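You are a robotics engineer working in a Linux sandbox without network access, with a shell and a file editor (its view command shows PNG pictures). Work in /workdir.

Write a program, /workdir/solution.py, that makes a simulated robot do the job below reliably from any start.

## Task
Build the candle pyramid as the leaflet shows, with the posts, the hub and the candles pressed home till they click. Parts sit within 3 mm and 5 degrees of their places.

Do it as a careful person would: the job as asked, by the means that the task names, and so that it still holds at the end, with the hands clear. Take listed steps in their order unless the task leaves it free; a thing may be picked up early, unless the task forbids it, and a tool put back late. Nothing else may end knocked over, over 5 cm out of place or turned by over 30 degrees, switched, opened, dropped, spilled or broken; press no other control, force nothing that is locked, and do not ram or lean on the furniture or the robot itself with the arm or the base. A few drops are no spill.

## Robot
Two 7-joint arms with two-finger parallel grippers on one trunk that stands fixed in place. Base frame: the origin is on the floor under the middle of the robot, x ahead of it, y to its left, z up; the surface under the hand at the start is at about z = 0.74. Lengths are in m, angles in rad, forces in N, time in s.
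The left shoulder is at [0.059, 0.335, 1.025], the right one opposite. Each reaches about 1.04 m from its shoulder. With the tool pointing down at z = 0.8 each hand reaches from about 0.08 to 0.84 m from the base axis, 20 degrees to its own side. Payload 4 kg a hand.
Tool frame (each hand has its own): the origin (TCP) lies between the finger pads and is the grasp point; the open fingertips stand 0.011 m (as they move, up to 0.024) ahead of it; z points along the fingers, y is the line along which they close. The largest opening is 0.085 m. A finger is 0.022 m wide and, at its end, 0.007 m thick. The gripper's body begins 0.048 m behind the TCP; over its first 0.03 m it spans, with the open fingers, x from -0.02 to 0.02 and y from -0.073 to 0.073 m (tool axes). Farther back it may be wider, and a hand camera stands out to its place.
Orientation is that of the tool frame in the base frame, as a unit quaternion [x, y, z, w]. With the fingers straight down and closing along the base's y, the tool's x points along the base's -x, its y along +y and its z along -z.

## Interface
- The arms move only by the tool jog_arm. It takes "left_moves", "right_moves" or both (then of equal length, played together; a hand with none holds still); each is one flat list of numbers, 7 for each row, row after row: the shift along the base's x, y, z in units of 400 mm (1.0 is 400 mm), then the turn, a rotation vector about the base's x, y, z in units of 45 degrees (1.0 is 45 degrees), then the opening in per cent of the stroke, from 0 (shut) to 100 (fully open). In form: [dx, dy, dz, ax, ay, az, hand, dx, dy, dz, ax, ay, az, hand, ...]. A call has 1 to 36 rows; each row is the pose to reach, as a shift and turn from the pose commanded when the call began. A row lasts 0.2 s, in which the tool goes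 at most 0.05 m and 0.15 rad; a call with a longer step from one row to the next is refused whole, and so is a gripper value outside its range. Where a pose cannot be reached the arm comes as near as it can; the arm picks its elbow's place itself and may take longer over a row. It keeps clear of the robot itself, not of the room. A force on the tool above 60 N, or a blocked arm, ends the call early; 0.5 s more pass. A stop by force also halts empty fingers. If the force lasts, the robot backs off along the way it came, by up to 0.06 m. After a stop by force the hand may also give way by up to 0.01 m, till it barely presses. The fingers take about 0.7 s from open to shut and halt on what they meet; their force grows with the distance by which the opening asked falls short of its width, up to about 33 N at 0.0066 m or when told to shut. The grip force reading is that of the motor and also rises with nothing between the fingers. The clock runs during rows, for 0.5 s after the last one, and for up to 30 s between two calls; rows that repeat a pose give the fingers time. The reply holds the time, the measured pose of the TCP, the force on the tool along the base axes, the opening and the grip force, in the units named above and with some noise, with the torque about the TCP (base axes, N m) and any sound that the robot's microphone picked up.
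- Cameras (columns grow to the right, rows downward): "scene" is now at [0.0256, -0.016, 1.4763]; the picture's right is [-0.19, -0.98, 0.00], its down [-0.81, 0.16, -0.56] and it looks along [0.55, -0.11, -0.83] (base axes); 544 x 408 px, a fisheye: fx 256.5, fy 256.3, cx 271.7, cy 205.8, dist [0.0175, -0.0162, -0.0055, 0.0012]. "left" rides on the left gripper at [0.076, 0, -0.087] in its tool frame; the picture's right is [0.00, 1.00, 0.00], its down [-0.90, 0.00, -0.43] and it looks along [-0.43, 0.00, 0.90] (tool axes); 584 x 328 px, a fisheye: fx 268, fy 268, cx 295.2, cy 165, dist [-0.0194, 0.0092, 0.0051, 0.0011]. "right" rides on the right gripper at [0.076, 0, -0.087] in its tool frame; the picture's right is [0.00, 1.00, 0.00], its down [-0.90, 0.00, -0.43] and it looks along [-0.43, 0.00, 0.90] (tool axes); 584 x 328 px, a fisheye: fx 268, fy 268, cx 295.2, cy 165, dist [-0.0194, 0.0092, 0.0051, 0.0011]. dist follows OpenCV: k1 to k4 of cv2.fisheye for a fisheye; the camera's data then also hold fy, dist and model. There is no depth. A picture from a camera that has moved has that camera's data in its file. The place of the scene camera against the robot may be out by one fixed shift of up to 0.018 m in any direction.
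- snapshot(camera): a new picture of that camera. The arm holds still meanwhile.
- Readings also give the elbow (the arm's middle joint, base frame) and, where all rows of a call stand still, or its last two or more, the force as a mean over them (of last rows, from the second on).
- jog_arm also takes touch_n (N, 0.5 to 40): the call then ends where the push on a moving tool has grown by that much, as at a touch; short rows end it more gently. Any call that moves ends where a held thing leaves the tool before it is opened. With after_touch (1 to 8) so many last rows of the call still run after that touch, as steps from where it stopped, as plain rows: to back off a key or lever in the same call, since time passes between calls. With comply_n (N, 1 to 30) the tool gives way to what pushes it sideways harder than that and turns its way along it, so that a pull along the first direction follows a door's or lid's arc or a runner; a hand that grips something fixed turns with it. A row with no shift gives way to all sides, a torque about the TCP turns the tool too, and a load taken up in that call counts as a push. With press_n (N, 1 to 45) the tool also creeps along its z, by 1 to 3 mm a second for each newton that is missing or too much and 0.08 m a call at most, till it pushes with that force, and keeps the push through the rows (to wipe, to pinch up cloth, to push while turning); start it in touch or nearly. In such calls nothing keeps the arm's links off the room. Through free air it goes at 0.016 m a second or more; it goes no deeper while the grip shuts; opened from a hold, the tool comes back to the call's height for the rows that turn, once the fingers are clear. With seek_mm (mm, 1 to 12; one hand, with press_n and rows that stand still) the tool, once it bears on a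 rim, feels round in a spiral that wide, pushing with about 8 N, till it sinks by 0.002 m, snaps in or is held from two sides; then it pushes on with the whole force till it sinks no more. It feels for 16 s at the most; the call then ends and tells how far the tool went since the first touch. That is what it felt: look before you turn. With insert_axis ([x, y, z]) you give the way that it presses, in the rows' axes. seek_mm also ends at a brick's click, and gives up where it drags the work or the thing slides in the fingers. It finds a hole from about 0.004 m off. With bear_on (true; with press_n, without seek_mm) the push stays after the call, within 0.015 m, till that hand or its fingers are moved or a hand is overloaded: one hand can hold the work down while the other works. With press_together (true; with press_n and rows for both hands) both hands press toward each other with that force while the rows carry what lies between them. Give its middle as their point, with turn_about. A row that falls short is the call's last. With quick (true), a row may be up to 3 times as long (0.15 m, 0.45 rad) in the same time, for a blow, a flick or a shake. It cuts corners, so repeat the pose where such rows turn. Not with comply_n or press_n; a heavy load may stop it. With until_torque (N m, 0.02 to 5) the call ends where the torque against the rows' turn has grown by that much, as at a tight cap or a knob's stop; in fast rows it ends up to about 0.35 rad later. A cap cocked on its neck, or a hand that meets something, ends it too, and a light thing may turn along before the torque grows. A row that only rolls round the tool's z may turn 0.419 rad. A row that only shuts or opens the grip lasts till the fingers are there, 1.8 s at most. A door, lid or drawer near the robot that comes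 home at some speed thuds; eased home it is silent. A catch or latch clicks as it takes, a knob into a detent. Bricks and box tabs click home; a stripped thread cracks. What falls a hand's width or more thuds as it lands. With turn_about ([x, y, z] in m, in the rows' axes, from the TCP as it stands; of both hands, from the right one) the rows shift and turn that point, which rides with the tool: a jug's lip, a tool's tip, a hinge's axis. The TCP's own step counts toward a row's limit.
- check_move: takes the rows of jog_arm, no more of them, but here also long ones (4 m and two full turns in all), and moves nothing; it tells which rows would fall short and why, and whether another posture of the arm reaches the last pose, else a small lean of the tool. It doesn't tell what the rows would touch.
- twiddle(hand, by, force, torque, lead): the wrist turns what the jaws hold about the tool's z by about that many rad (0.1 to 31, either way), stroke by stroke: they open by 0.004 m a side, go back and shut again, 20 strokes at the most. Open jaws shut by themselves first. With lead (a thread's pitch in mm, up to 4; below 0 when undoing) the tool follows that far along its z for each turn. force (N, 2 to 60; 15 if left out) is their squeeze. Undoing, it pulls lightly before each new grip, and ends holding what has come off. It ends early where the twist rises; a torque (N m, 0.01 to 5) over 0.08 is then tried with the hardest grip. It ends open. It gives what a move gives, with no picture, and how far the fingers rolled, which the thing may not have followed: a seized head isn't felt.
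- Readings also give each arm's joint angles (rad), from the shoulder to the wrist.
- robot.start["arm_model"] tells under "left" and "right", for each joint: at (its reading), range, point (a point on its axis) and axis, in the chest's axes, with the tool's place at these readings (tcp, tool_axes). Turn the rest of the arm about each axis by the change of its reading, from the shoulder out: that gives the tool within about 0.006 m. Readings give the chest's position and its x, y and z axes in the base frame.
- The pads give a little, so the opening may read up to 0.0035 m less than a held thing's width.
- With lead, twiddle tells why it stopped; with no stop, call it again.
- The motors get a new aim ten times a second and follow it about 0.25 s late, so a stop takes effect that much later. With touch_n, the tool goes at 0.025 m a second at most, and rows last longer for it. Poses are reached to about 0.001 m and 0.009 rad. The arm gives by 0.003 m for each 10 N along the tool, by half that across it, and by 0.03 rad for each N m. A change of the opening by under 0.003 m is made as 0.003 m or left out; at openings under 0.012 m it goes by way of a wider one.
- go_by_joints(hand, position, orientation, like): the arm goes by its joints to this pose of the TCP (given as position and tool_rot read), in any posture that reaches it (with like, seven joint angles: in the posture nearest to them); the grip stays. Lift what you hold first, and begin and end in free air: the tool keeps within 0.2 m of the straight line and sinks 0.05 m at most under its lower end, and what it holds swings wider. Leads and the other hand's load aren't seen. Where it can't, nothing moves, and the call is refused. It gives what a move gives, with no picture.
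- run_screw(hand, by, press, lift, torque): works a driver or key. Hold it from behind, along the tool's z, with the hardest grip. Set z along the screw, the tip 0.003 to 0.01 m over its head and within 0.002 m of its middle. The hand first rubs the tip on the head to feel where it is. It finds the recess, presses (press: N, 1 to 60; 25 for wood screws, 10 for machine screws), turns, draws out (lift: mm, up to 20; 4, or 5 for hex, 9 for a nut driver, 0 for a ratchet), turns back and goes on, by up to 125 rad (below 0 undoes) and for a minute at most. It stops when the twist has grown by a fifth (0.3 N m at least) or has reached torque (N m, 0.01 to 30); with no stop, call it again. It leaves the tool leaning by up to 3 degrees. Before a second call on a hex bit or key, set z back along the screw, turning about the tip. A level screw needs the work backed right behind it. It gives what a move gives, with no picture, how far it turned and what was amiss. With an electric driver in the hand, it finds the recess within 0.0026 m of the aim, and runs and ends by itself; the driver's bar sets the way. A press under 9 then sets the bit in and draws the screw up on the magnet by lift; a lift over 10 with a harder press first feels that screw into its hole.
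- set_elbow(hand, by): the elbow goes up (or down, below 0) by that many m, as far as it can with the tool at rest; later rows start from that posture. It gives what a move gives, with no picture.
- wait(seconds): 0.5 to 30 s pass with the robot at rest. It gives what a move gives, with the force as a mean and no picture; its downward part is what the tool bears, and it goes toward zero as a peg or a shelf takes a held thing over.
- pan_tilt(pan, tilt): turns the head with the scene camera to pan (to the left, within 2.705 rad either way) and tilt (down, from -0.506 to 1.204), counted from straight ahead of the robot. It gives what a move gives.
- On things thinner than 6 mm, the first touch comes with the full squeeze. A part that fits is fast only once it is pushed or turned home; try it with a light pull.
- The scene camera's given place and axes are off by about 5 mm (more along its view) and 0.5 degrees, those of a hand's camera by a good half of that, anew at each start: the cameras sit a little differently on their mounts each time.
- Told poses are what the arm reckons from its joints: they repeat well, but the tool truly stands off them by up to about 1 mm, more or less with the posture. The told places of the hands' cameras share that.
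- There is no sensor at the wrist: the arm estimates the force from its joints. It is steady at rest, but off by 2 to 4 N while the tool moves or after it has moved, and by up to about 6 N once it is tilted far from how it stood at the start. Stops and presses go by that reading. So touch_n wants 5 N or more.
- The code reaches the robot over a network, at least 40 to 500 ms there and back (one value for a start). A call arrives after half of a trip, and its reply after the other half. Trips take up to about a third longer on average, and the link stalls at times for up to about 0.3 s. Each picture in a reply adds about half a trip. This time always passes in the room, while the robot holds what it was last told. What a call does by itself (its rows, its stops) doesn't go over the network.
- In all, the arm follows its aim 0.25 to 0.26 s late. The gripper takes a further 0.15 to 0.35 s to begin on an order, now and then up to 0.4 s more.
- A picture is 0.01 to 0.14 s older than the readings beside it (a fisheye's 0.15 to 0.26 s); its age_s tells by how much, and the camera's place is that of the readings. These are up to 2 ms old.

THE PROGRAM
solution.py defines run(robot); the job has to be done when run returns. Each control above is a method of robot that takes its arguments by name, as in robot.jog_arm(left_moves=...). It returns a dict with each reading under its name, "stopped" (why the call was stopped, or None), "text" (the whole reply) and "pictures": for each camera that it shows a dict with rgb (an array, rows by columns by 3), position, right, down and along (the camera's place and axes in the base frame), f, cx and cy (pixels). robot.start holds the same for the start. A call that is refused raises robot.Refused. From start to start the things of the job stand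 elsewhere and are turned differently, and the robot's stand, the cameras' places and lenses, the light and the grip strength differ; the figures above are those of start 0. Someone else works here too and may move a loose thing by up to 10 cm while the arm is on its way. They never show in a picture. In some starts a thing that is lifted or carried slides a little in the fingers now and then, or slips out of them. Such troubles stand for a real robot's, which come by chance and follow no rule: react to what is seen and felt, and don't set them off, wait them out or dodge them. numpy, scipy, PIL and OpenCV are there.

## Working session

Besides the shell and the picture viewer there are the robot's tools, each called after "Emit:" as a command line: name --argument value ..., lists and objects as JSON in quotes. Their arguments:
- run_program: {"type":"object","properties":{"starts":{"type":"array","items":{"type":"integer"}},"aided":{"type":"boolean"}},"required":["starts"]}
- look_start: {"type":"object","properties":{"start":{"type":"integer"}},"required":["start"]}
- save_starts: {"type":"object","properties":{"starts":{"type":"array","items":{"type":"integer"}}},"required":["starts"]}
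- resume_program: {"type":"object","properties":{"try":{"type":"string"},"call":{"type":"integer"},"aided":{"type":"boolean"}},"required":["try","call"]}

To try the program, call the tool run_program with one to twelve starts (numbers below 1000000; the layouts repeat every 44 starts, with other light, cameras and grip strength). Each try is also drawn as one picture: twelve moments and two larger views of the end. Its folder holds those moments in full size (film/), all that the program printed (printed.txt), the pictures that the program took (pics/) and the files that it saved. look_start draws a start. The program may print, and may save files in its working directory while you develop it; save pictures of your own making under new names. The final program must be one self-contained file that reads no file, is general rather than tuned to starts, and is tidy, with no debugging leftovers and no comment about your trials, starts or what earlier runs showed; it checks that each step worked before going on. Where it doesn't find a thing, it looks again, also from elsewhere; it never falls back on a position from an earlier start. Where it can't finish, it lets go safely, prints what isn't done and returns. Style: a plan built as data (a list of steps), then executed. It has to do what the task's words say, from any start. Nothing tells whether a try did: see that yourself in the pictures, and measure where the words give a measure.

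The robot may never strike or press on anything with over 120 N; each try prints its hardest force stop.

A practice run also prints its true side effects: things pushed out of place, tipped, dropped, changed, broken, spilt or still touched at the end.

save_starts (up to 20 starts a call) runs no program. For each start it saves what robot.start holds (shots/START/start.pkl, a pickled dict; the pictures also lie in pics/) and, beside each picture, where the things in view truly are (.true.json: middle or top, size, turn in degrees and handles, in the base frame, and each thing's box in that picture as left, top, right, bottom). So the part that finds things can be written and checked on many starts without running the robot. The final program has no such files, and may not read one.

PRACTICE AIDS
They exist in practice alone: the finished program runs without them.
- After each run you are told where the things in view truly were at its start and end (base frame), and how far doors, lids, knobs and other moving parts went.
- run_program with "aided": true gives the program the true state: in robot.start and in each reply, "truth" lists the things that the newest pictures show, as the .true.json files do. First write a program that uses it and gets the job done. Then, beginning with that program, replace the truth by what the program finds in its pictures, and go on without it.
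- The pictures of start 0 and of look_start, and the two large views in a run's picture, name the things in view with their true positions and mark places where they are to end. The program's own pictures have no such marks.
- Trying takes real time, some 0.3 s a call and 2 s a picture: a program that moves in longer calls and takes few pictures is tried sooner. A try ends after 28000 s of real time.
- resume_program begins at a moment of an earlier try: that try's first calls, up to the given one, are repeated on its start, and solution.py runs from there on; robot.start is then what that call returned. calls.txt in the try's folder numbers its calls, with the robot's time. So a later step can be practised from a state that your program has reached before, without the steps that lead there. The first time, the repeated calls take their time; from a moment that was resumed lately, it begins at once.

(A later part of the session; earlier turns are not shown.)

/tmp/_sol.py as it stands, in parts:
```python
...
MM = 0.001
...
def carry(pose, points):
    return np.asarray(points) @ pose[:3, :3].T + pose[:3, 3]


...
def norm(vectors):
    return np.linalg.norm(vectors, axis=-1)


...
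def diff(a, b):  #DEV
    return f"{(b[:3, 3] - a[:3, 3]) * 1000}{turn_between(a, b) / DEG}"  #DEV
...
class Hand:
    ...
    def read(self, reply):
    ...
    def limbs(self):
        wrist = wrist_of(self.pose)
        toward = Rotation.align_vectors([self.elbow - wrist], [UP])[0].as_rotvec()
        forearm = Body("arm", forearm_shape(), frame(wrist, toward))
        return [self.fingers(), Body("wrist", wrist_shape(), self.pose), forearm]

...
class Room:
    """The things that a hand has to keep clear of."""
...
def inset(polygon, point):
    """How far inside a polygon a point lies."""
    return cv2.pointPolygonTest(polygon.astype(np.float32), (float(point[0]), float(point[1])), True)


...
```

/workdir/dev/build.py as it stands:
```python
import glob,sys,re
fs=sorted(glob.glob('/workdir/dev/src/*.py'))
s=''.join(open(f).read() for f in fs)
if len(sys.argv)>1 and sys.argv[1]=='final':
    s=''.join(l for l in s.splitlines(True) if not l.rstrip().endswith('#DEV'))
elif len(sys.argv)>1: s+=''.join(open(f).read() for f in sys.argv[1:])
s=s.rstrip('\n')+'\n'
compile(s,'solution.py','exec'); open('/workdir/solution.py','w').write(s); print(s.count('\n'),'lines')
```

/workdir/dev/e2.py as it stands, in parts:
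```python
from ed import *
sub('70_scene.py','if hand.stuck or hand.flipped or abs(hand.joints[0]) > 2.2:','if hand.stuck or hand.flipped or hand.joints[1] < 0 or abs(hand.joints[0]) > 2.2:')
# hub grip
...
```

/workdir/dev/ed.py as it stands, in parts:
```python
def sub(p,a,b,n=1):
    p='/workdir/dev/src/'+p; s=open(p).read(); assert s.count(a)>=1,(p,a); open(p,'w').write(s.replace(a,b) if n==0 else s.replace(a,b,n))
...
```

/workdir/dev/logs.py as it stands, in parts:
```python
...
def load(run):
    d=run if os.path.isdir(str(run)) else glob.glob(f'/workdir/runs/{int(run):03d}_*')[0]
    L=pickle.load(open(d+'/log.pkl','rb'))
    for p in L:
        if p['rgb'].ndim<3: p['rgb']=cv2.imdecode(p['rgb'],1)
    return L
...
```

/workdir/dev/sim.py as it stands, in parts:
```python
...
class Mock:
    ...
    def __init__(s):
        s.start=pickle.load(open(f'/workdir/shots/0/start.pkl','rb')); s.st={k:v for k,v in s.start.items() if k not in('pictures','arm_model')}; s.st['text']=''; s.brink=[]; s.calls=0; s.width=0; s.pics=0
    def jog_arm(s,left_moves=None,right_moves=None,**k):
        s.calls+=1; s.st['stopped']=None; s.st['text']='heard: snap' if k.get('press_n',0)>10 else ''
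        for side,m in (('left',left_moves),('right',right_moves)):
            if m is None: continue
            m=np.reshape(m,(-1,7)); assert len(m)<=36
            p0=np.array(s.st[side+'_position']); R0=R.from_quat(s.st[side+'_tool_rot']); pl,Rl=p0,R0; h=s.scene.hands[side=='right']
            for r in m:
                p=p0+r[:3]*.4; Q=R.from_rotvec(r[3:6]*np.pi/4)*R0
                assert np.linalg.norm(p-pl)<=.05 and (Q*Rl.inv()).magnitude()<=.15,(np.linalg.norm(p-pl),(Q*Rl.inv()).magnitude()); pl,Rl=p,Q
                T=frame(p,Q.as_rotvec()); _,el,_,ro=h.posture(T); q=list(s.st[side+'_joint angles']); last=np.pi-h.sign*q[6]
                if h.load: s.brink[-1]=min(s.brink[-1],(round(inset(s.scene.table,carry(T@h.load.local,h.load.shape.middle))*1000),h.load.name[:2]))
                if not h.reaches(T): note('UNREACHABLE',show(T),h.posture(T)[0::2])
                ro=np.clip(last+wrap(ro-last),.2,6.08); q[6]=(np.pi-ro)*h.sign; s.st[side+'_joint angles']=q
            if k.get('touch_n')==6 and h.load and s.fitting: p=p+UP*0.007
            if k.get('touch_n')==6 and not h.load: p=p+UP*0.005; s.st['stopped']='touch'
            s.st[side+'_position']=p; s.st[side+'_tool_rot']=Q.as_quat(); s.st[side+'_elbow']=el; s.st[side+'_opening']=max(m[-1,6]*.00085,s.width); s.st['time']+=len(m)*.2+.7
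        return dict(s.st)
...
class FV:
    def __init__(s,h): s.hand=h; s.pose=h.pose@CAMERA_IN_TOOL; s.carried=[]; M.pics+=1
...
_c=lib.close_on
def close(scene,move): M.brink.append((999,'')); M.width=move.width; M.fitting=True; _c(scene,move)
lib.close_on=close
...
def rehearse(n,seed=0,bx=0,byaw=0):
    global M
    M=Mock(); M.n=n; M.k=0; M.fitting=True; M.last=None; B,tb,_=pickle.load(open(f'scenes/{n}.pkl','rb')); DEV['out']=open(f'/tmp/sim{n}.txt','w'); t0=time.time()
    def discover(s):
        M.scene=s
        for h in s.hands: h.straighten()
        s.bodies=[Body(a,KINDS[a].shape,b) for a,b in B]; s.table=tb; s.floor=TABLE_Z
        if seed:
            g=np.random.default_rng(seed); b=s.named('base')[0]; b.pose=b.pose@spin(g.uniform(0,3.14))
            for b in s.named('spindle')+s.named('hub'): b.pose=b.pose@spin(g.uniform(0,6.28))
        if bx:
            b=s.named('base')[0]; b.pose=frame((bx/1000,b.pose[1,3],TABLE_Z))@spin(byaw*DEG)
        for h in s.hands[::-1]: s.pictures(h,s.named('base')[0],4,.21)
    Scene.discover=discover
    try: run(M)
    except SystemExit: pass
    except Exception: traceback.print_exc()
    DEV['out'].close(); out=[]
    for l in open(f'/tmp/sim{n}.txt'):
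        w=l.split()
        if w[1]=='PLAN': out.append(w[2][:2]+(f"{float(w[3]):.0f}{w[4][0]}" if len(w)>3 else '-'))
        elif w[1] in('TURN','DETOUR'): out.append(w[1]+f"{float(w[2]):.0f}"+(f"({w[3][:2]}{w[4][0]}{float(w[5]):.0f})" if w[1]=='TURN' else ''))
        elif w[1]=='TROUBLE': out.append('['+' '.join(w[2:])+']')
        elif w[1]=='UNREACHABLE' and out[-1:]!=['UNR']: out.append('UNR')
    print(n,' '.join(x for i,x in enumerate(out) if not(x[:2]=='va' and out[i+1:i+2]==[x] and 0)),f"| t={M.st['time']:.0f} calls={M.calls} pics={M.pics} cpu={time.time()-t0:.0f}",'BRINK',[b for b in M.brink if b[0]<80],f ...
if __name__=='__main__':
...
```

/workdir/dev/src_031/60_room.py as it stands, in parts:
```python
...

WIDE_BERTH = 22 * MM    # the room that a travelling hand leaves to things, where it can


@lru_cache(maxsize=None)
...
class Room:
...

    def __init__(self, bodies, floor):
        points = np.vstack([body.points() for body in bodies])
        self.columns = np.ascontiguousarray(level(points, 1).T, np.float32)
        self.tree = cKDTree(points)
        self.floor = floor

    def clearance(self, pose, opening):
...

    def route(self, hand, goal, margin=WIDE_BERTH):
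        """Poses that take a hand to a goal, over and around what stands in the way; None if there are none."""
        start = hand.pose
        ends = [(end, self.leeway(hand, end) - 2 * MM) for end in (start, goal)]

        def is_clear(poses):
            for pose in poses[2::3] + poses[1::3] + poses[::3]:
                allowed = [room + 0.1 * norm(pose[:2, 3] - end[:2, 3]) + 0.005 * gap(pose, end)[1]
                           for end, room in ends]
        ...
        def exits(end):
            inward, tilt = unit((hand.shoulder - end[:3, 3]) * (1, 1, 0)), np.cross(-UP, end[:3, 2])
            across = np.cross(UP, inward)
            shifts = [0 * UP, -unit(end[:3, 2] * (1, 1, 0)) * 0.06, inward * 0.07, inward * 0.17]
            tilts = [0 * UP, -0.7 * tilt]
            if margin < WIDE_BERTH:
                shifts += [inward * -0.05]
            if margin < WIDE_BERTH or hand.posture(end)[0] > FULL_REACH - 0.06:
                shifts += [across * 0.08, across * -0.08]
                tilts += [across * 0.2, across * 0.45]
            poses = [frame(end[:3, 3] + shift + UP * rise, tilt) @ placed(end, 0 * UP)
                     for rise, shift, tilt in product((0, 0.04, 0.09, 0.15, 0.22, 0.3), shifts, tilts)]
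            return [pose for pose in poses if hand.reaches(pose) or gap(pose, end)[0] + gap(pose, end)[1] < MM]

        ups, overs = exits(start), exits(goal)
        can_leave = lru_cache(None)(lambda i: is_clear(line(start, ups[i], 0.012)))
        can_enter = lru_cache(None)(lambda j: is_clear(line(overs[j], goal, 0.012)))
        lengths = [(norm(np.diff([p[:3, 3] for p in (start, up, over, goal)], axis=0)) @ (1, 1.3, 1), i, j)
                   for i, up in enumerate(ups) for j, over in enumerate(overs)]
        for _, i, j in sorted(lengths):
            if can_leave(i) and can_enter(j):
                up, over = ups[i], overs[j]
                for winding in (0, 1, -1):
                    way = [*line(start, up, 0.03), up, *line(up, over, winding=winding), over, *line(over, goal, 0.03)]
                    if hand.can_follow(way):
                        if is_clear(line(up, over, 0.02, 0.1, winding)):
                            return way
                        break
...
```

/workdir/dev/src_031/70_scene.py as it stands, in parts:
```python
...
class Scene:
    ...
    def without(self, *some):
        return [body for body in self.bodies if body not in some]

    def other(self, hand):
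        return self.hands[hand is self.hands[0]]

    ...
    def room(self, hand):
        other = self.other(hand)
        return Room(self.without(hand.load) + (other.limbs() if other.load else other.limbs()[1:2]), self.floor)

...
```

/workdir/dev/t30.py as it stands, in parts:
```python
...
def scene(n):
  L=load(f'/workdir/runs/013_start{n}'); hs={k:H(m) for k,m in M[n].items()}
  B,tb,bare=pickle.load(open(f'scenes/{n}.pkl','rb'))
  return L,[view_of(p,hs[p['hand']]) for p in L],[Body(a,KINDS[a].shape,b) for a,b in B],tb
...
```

```bash
cd /workdir/dev; export OMP_NUM_THREADS=1
python3 - <<'E'
s=open('sim.py').read()
s=s.replace("if h.load: s.brink[-1]=min(s.brink[-1],(round(inset(s.scene.table,carry(T@h.load.local,h.load.shape.middle))*1000),h.load.name[:2]))",
"if h.load: pt=carry(T@h.load.local,h.load.shape.middle); s.brink[-1].append((round(inset(s.scene.table,pt)*1000),h.load.name[:2],tuple((pt*100).round().astype(int).tolist())))")
s=s.replace("M.brink.append((999,''))","M.brink.append([])")
s=s.replace("[b for b in M.brink if b[0]<80]","[(min(b)[1],b[0][0],min(b)[0],b[-1][0],min(b)[2],sum(x[0]<70 and x[2][2]>82 for x in b)) for b in M.brink if b and min(b)[0]<80],'rows',sum(map(len,M.brink)),'table',tb.min(0).round(2),tb.max(0).round(2)")
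open('sim.py','w').write(s)
E
cat lib.py | head -20
(timeout 560 python3 sim.py 20 15 > /tmp/a1.txt 2>&1 &  timeout 560 python3 sim.py 31 14 > /tmp/a2.txt 2>&1; wait); cat /tmp/a1.txt /tmp/a2.txt; ls scenes
```

```text
import glob,pickle,sys,time,json,os
_src=''.join(open(f).read() for f in sorted(glob.glob(os.path.dirname(os.path.abspath(__file__))+'/src/*.py')))
open('/tmp/_sol.py','w').write(_src)
exec(compile(_src,'/tmp/_sol.py','exec'))
np.set_printoptions(suppress=True,linewidth=200,precision=2)
if 'colour_chances' not in globals():
    def colour_chances(rgb): return np.full((8,)+rgb.shape[:2],200,np.uint8)
class FakeHand:
    def __init__(s,e=np.zeros(6)): s.mount_error=frame(e[:3],e[3:])
def draw(view,bodies,others=(),scale=4,pad=14,box=None):
    out=[visible_outline(b,view,list(bodies)+list(others)) for b in bodies]
    px=np.vstack([o[1] for o in out]); bd=np.concatenate([o[4] for o in out])
    if box is None:
        if not len(px): return np.zeros((10,10,3),np.uint8)
        lo=np.maximum(px.min(0)-pad,0).astype(int); hi=np.minimum(px.max(0)+pad,view.size).astype(int)
    else: lo,hi=np.array(box[:2]),np.array(box[2:])
    im=cv2.resize((255*(view.rgb[lo[1]:hi[1],lo[0]:hi[0],::-1]/255)**0.8).astype(np.uint8),None,fx=scale,fy=scale,interpolation=cv2.INTER_CUBIC)
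    for p,b in zip((px-lo+0.5)*scale-0.5,bd): cv2.circle(im,tuple((p*16).round().astype(int)),14 if scale>2 else 8,(255,0,255) if b else (255,255,0),-1,cv2.LINE_AA,4)
    return im
def sheet(ims,out,width=1700):
All parts are in place; 7 clicks were heard.
20 sp3l sp3l tr3l tr3l tr10l tr10l sn- TURN8(spr90) sn3l sn3l po3l po3l po4l po4l be4r be4r ca2l ca2l ca2l ca2l ca13r TURN5(bel90) ca2l ca2l ca3l ca3l TURN5(bel-94) hu3r hu3r va3r va3r va4r va4r va6r TURN3(var-60) va3r va3r va6r TURN3(var-60) va4r va4r va8r TURN3(var-60) va4r va- DETOUR8 va- TURN5(val-90) va4l | t=1723 calls=594 pics=194 cpu=185 BRINK [('tr', 58, 58, 262, (47, 25, 78), 0), ('sn', 75, 75, 277, (49, 15, 78), 0), ('ca', 147, 78, 206, (49, 38, 85), 0), ('va', 102, 57, 211, (47, -7, 100), 9), ('va', 75, 75, 217, (49, -43, 75), 0), ('va', 220, -13, 108, (40, 2, 78), 0)] rows 1420 table [ 0.41 -0.62] [1.02 0.64]
All parts are in place; 7 clicks were heard.
15 DETOUR11 sp7l sp7l tr3l tr3l tr5l tr5l sn9r TURN8(spr-60) sn3r sn3r po2l po2l po6l po6l be3l be3l ca2l ca2l ca3l ca3l ca4l ca4l ca5r ca5r hu3l hu3l va3r va3r va6r va6r va6l va- DETOUR3 va- DETOUR3 va7l va- DETOUR7 va- DETOUR7 va- TURN2(val30) va6l va- DETOUR9 va- DETOUR9 va- TURN6(val120) va6l | t=1730 calls=597 pics=193 cpu=127 BRINK [('va', 224, 56, 56, (52, 26, 75), 0), ('sp', 67, 67, 237, (95, 25, 85), 6), ('tr', 43, 43, 240, (51, 41, 78), 5), ('tr', 62, 52, 209, (52, 21, 83), 52), ('sn', 76, 76, 235, (54, -11, 78), 0), ('be', 37, 37, 238, (50, 10, 75), 10), ('ca', 119, 16, 274, (48, 22, 85), 9), ('va', 56, 56, 192, (52, 26, 75), 0), ('va', 227, -26, 96, (44, 6, 78), 0), ('va', 206, -23, 96, (44, 6, 78), 0), ('va', 96, 29, 225, (49, 20, 87), 21), ('va', 12, -34, 96, (43, -20, 78), 0)] rows 1591 table [ 0.46 -0.62] [1.02 0.64]
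All parts are in place; 7 clicks were heard.
31 sp2l sp2l tr3r tr3r tr3l tr3l sn5r sn5r po1l po1l po3l po3l be2r be2r ca2l ca2l ca2l ca2l ca2r ca2r ca4l ca4l hu1r hu1r va2r va2r va2r va2r va2r va3r va3r va- DETOUR6 va- DETOUR6 va3l va- va- DETOUR8 va- DETOUR8 va4r va4r | t=1543 calls=522 pics=183 cpu=83 BRINK [('be', 55, 55, 228, (37, -9, 75), 3), ('ca', 165, 54, 165, (37, -1, 84), 14), ('hu', 39, 39, 228, (35, 24, 77), 0), ('va', 322, 64, 210, (38, -11, 121), 2), ('va', 205, -5, 108, (31, -3, 87), 18), ('va', 108, 53, 161, (36, 8, 87), 5), ('va', 59, -28, 108, (28, -8, 82), 0)] rows 1413 table [ 0.31 -0.7 ] [1.02 0.54]
All parts are in place; 7 clicks were heard.
14 sp4l sp4l tr3l tr3l tr4l tr4l sn6r sn6r po3l po3l po7l po7l be2r be2r ca2l ca2l ca3l ca3l ca4r ca4r ca4r ca4r hu3r hu3r va3r va4r va4r va6r TURN1(var-30) va3r va3r va6r va6r va8r TURN2(var-60) va6r va6r va- DETOUR6 va- DETOUR6 va- TURN2(var-60) va6r va6r | t=1598 calls=547 pics=181 cpu=192 BRINK [('tr', 20, 20, 216, (48, -20, 78), 0), ('sn', 63, -31, 231, (43, 22, 84), 28), ('po', 262, 63, 141, (53, -6, 87), 3), ('be', 55, 55, 209, (52, -4, 75), 8), ('ca', 210, 79, 165, (54, 7, 96), 0), ('va', 98, 76, 141, (54, -12, 98), 0), ('va', 207, -41, 96, (42, -1, 83), 50), ('va', 96, 42, 193, (51, 6, 108), 15)] rows 1577 table [ 0.46 -0.7 ] [1.02 0.54]
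0.pkl
1.pkl
11.pkl
14.pkl
15.pkl
16.pkl
17.pkl
18.pkl
19.pkl
2.pkl
20.pkl
21.pkl
22.pkl
23.pkl
24.pkl
25.pkl
26.pkl
27.pkl
28.pkl
29.pkl
3.pkl
30.pkl
31.pkl
32.pkl
33.pkl
4.pkl
5.pkl
back15.pkl
beam33.pkl
edge27.pkl
trap31.pkl
trap31_tool.pkl
```

```bash
cd /workdir; grep -n -i "left the\|thud\|stopped" runs/031_start40/calls.txt | tail -8 | cut -c1-250; sed -n 1,3p runs/031_start40/calls.txt | cut -c1-250; cat dev/mkscene.py; ls shots | tr '\n' ' '
```

```text
1 1.6 s jog_arm
2 4.1 s go_by_joints
3 5.5 s jog_arm
from logs import *
for run,n in zip(sys.argv[1::2],sys.argv[2::2]):
    L=load(run); i=[k for k,p in enumerate(L) if p['tag']][0]; k=16
    hands={s:H([p for p in L[:i] if p['hand']==s][-1]['mount']) for s in('left','right')}
    V=[view_of(p,hands[p['hand']]) for p in L[:16]]; t0=time.time()
    plan=Floorplan(V); tb=plan.table()
    for name,kind in list(KINDS.items())*2: plan.identify(name,kind.rests,kind.count-sum(b.name==name for b in plan.known),tb)
    print(n,len(plan.known),' '.join(f"{b.name[:4]}:{b.support:.2f}+{b.contrast:.2f}" for b in plan.known),f'{time.time()-t0:.0f}s')
    pickle.dump(([(b.name,b.pose) for b in plan.known],tb,None),open(f'scenes/{n}.pkl','wb'))
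0 1 10 11 12 13 14 15 16 17 18 19 2 22 23 24 25 26 27 28 29 3 30 31 32 33 4 5 6 7 8 9 
```

```bash
cd /workdir/dev; export OMP_NUM_THREADS=1
python3 - <<'E'
from ed import *
sub('60_room.py','''WIDE_BERTH = 22 * MM    # the room that a travelling hand leaves to things, where it can
''','''WIDE_BERTH = 22 * MM    # the room that a travelling hand leaves to things, where it can
BRINK = 90 * MM         # a load that slips within this distance of the table's edge may end on the floor
''')
sub('60_room.py','''    def __init__(self, bodies, floor):''','''    def __init__(self, bodies, floor, table=None):''')
sub('60_room.py','''        self.floor = floor
''','''        self.floor, self.table = floor, table
''')
sub('60_room.py','''    def route(self, hand, goal, margin=WIDE_BERTH):''','''    def peril(self, hand, pose):
        """A cost, as a length of way, for holding a load near the table's edge."""
        if hand.load is None or self.table is None:
            return 0
        return 6 * max(BRINK - inset(self.table, carry(pose @ hand.load.local, hand.load.shape.middle)), 0)

    def route(self, hand, goal, margin=WIDE_BERTH):''')
sub('60_room.py','''            if margin < WIDE_BERTH:
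                shifts += [inward * -0.05]''','''            if margin < WIDE_BERTH or self.peril(hand, end):
                shifts += [inward * -0.05]''')
sub('60_room.py','''        lengths = [(norm(np.diff([p[:3, 3] for p in (start, up, over, goal)], axis=0)) @ (1, 1.3, 1), i, j)
                   for i, up in enumerate(ups) for j, over in enumerate(overs)]
''','''        perils = np.add.outer(*([self.peril(hand, pose) for pose in poses] for poses in (ups, overs)))
        lengths = [(norm(np.diff([p[:3, 3] for p in (start, up, over, goal)], axis=0)) @ (1, 1.3, 1) + perils[i, j],
                    i, j) for i, up in enumerate(ups) for j, over in enumerate(overs)]
''')
E
(timeout 570 python3 sim.py 20 15 > /tmp/a1.txt 2>&1 &  timeout 570 python3 sim.py 31 14 > /tmp/a2.txt 2>&1; wait); cat /tmp/a1.txt /tmp/a2.txt
```

```text
All parts are in place; 7 clicks were heard.
20 sp3l sp3l tr3l tr3l tr10l tr10l sn- TURN8(spr90) sn3l sn3l po3l po3l po4l po4l be4r be4r ca2l ca2l ca2l ca2l ca13r TURN5(bel90) ca2l ca2l ca3l ca3l TURN5(bel-94) hu3r hu3r va3r va3r va4r va4r va6r TURN3(var-60) va3r va3r va6r TURN3(var-60) va4r va4r va8r TURN3(var-60) va4r va- DETOUR8 va- TURN5(val-90) va4l | t=1723 calls=594 pics=194 cpu=236 BRINK [('tr', 58, 58, 262, (47, 25, 78), 0), ('sn', 75, 75, 277, (49, 15, 78), 0), ('ca', 147, 78, 206, (49, 38, 85), 0), ('va', 102, 57, 211, (47, -7, 100), 9), ('va', 75, 75, 217, (49, -43, 75), 0), ('va', 220, -13, 108, (40, 2, 78), 0)] rows 1420 table [ 0.41 -0.62] [1.02 0.64]
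All parts are in place; 7 clicks were heard.
15 DETOUR11 sp7l sp7l tr3l tr3l tr5l tr5l sn9r TURN8(spr-60) sn3r sn3r po2l po2l po6l po6l be3l be3l ca2l ca2l ca3l ca3l ca4l ca4l ca5r ca5r hu3l hu3l va3r va3r va6r va6r va6l va- DETOUR3 va- DETOUR3 va7l va- DETOUR7 va- DETOUR7 va- TURN2(val30) va6l va- DETOUR9 va- DETOUR9 va- TURN6(val120) va6l | t=1730 calls=597 pics=193 cpu=138 BRINK [('va', 224, 56, 56, (52, 26, 75), 0), ('sp', 67, 67, 237, (95, 25, 85), 6), ('tr', 43, 43, 240, (51, 41, 78), 5), ('tr', 62, 52, 209, (52, 21, 83), 52), ('sn', 76, 76, 235, (54, -11, 78), 0), ('be', 37, 37, 238, (50, 10, 75), 10), ('ca', 119, 16, 274, (48, 22, 85), 9), ('va', 56, 56, 192, (52, 26, 75), 0), ('va', 227, -26, 96, (44, 6, 78), 0), ('va', 206, -23, 96, (44, 6, 78), 0), ('va', 96, 29, 225, (49, 20, 87), 21), ('va', 12, -34, 96, (43, -20, 78), 0)] rows 1591 table [ 0.46 -0.62] [1.02 0.64]
All parts are in place; 7 clicks were heard.
31 sp2l sp2l tr3r tr3r tr3l tr3l sn5r sn5r po1l po1l po3l po3l be2r be2r ca2l ca2l ca2l ca2l ca2r ca2r ca4l ca4l hu1r hu1r va2r va2r va2r va2r va2r va3r va3r va- DETOUR6 va- DETOUR6 va3l va- va- DETOUR8 va- DETOUR8 va4r va4r | t=1543 calls=522 pics=183 cpu=102 BRINK [('be', 55, 55, 228, (37, -9, 75), 3), ('ca', 165, 54, 165, (37, -1, 84), 14), ('hu', 39, 39, 228, (35, 24, 77), 0), ('va', 322, 64, 210, (38, -11, 121), 2), ('va', 205, -5, 108, (31, -3, 87), 18), ('va', 108, 53, 161, (36, 8, 87), 5), ('va', 59, -28, 108, (28, -8, 82), 0)] rows 1413 table [ 0.31 -0.7 ] [1.02 0.54]
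All parts are in place; 7 clicks were heard.
14 sp4l sp4l tr3l tr3l tr4l tr4l sn6r sn6r po3l po3l po7l po7l be2r be2r ca2l ca2l ca3l ca3l ca4r ca4r ca4r ca4r hu3r hu3r va3r va4r va4r va6r TURN1(var-30) va3r va3r va6r va6r va8r TURN2(var-60) va6r va6r va- DETOUR6 va- DETOUR6 va- TURN2(var-60) va6r va6r | t=1598 calls=547 pics=181 cpu=216 BRINK [('tr', 20, 20, 216, (48, -20, 78), 0), ('sn', 63, -31, 231, (43, 22, 84), 28), ('po', 262, 63, 141, (53, -6, 87), 3), ('be', 55, 55, 209, (52, -4, 75), 8), ('ca', 210, 79, 165, (54, 7, 96), 0), ('va', 98, 76, 141, (54, -12, 98), 0), ('va', 207, -41, 96, (42, -1, 83), 50), ('va', 96, 42, 193, (51, 6, 108), 15)] rows 1577 table [ 0.46 -0.7 ] [1.02 0.54]
```

```bash
cd /workdir/dev; export OMP_NUM_THREADS=1
python3 - <<'E'
from ed import *
sub('70_scene.py','''        return Room(self.without(hand.load) + (other.limbs() if other.load else other.limbs()[1:2]), self.floor)''',
'''        limbs = other.limbs() if other.load else other.limbs()[1:2]
        return Room(self.without(hand.load) + limbs, self.floor, self.table)''')
E
(timeout 575 python3 sim.py 20 15 > /tmp/a1.txt 2>&1 &  timeout 575 python3 sim.py 31 14 > /tmp/a2.txt 2>&1; wait); cat /tmp/a1.txt /tmp/a2.txt
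```

```text
All parts are in place; 7 clicks were heard.
20 sp3l sp3l tr3l tr3l tr10l tr10l sn- TURN8(spr90) sn3l sn3l po3l po3l po4l po4l be4r be4r ca2l ca2l ca2l ca2l ca13r TURN5(bel90) ca2l ca2l ca3l ca3l TURN5(bel-94) hu3r hu3r va3r va3r va4r va4r va6r TURN3(var-60) va3r va3r va6r TURN3(var-60) va4r va4r va8r TURN3(var-60) va4r va- DETOUR8 va- TURN5(val-90) va4l | t=1725 calls=594 pics=194 cpu=256 BRINK [('tr', 58, 58, 262, (47, 25, 78), 0), ('sn', 75, 75, 277, (49, 15, 78), 0), ('va', 75, 75, 217, (49, -43, 75), 0), ('va', 220, 59, 108, (47, 8, 86), 2)] rows 1429 table [ 0.41 -0.62] [1.02 0.64]
All parts are in place; 7 clicks were heard.
15 DETOUR11 sp7l sp7l tr3l tr3l tr5l tr5l sn9r TURN8(spr-60) sn3r sn3r po2l po2l po6l po6l be3l be3l ca2l ca2l ca3l ca3l ca4l ca4l ca5r ca5r hu3l hu3l va3r va3r va6r va6r va6l va- DETOUR3 va- DETOUR3 va7l va- DETOUR7 va- DETOUR7 va- TURN2(val30) va6l va- DETOUR9 va- DETOUR9 va- TURN6(val120) va6l | t=1731 calls=595 pics=193 cpu=145 BRINK [('va', 224, 56, 56, (52, 26, 75), 0), ('sp', 67, 67, 237, (95, 25, 85), 6), ('tr', 43, 43, 240, (51, 41, 78), 1), ('tr', 62, 62, 209, (53, 34, 78), 0), ('sn', 76, 76, 235, (54, -11, 78), 0), ('be', 37, 37, 238, (50, 10, 75), 3), ('va', 56, 56, 192, (52, 26, 75), 0), ('va', 227, 46, 96, (51, 13, 78), 0), ('va', 96, 29, 225, (49, 20, 87), 12), ('va', 12, 12, 96, (48, -26, 75), 0)] rows 1603 table [ 0.46 -0.62] [1.02 0.64]
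All parts are in place; 7 clicks were heard.
31 sp2l sp2l tr3r tr3r tr3l tr3l sn5r sn5r po1l po1l po3l po3l be2r be2r ca2l ca2l ca2l ca2l ca2r ca2r ca4l ca4l hu1r hu1r va2r va2r va2r va2r va2r va3r va3r va- DETOUR6 va- DETOUR6 va3l va- va- DETOUR8 va- DETOUR8 va4r va4r | t=1546 calls=522 pics=183 cpu=125 BRINK [('be', 55, 55, 228, (37, -9, 75), 2), ('hu', 39, 39, 228, (35, 24, 77), 2), ('va', 322, 64, 210, (38, -11, 121), 2), ('va', 108, 53, 161, (36, 8, 87), 5), ('va', 59, 59, 108, (37, -23, 76), 3)] rows 1428 table [ 0.31 -0.7 ] [1.02 0.54]
All parts are in place; 7 clicks were heard.
14 sp4l sp4l tr3l tr3l tr4l tr4l sn6r sn6r po3l po3l po7l po7l be2r be2r ca2l ca2l ca3l ca3l ca4r ca4r ca4r ca4r hu3r hu3r va3r va4r va4r va6r TURN1(var-30) va3r va3r va6r va6r va8r TURN2(var-60) va6r va6r va- DETOUR6 va- DETOUR6 va- TURN2(var-60) va6r va6r | t=1600 calls=547 pics=181 cpu=215 BRINK [('tr', 20, 20, 216, (48, -20, 78), 12), ('sn', 63, 63, 231, (53, 36, 78), 0), ('be', 55, 55, 209, (52, -4, 75), 2), ('va', 96, 44, 193, (51, 7, 108), 14)] rows 1587 table [ 0.46 -0.7 ] [1.02 0.54]
```

```bash
cd /workdir/dev; python3 build.py final; cp -r src src_032; cp ../solution.py final_032.py; diff final_031.py final_032.py; grep -n -E "DEV|note\(|dev_|report\(|truth" ../solution.py; awk 'length>120' ../solution.py; python3 -m pyflakes ../solution.py 2>/dev/null; df -h /workdir | tail -1
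```

```text
2398 lines
891a892
> BRINK = 90 * MM         # a load that slips within this distance of the table's edge may end on the floor
906c907
<     def __init__(self, bodies, floor):
---
>     def __init__(self, bodies, floor, table=None):
910c911
<         self.floor = floor
---
>         self.floor, self.table = floor, table
941a943,948
>     def peril(self, hand, pose):
>         """A cost, as a length of way, for holding a load near the table's edge."""
>         if hand.load is None or self.table is None:
>             return 0
>         return 6 * max(BRINK - inset(self.table, carry(pose @ hand.load.local, hand.load.shape.middle)), 0)
> 
960c967
<             if margin < WIDE_BERTH:
---
>             if margin < WIDE_BERTH or self.peril(hand, end):
972,973c979,981
<         lengths = [(norm(np.diff([p[:3, 3] for p in (start, up, over, goal)], axis=0)) @ (1, 1.3, 1), i, j)
<                    for i, up in enumerate(ups) for j, over in enumerate(overs)]
---
>         perils = np.add.outer(*([self.peril(hand, pose) for pose in poses] for poses in (ups, overs)))
>         lengths = [(norm(np.diff([p[:3, 3] for p in (start, up, over, goal)], axis=0)) @ (1, 1.3, 1) + perils[i, j],
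>                     i, j) for i, up in enumerate(ups) for j, over in enumerate(overs)]
1253c1261,1262
<         return Room(self.without(hand.load) + (other.limbs() if other.load else other.limbs()[1:2]), self.floor)
---
>         limbs = other.limbs() if other.load else other.limbs()[1:2]
>         return Room(self.without(hand.load) + limbs, self.floor, self.table)
/dev/vda        252G   11G   71G  14% /
```

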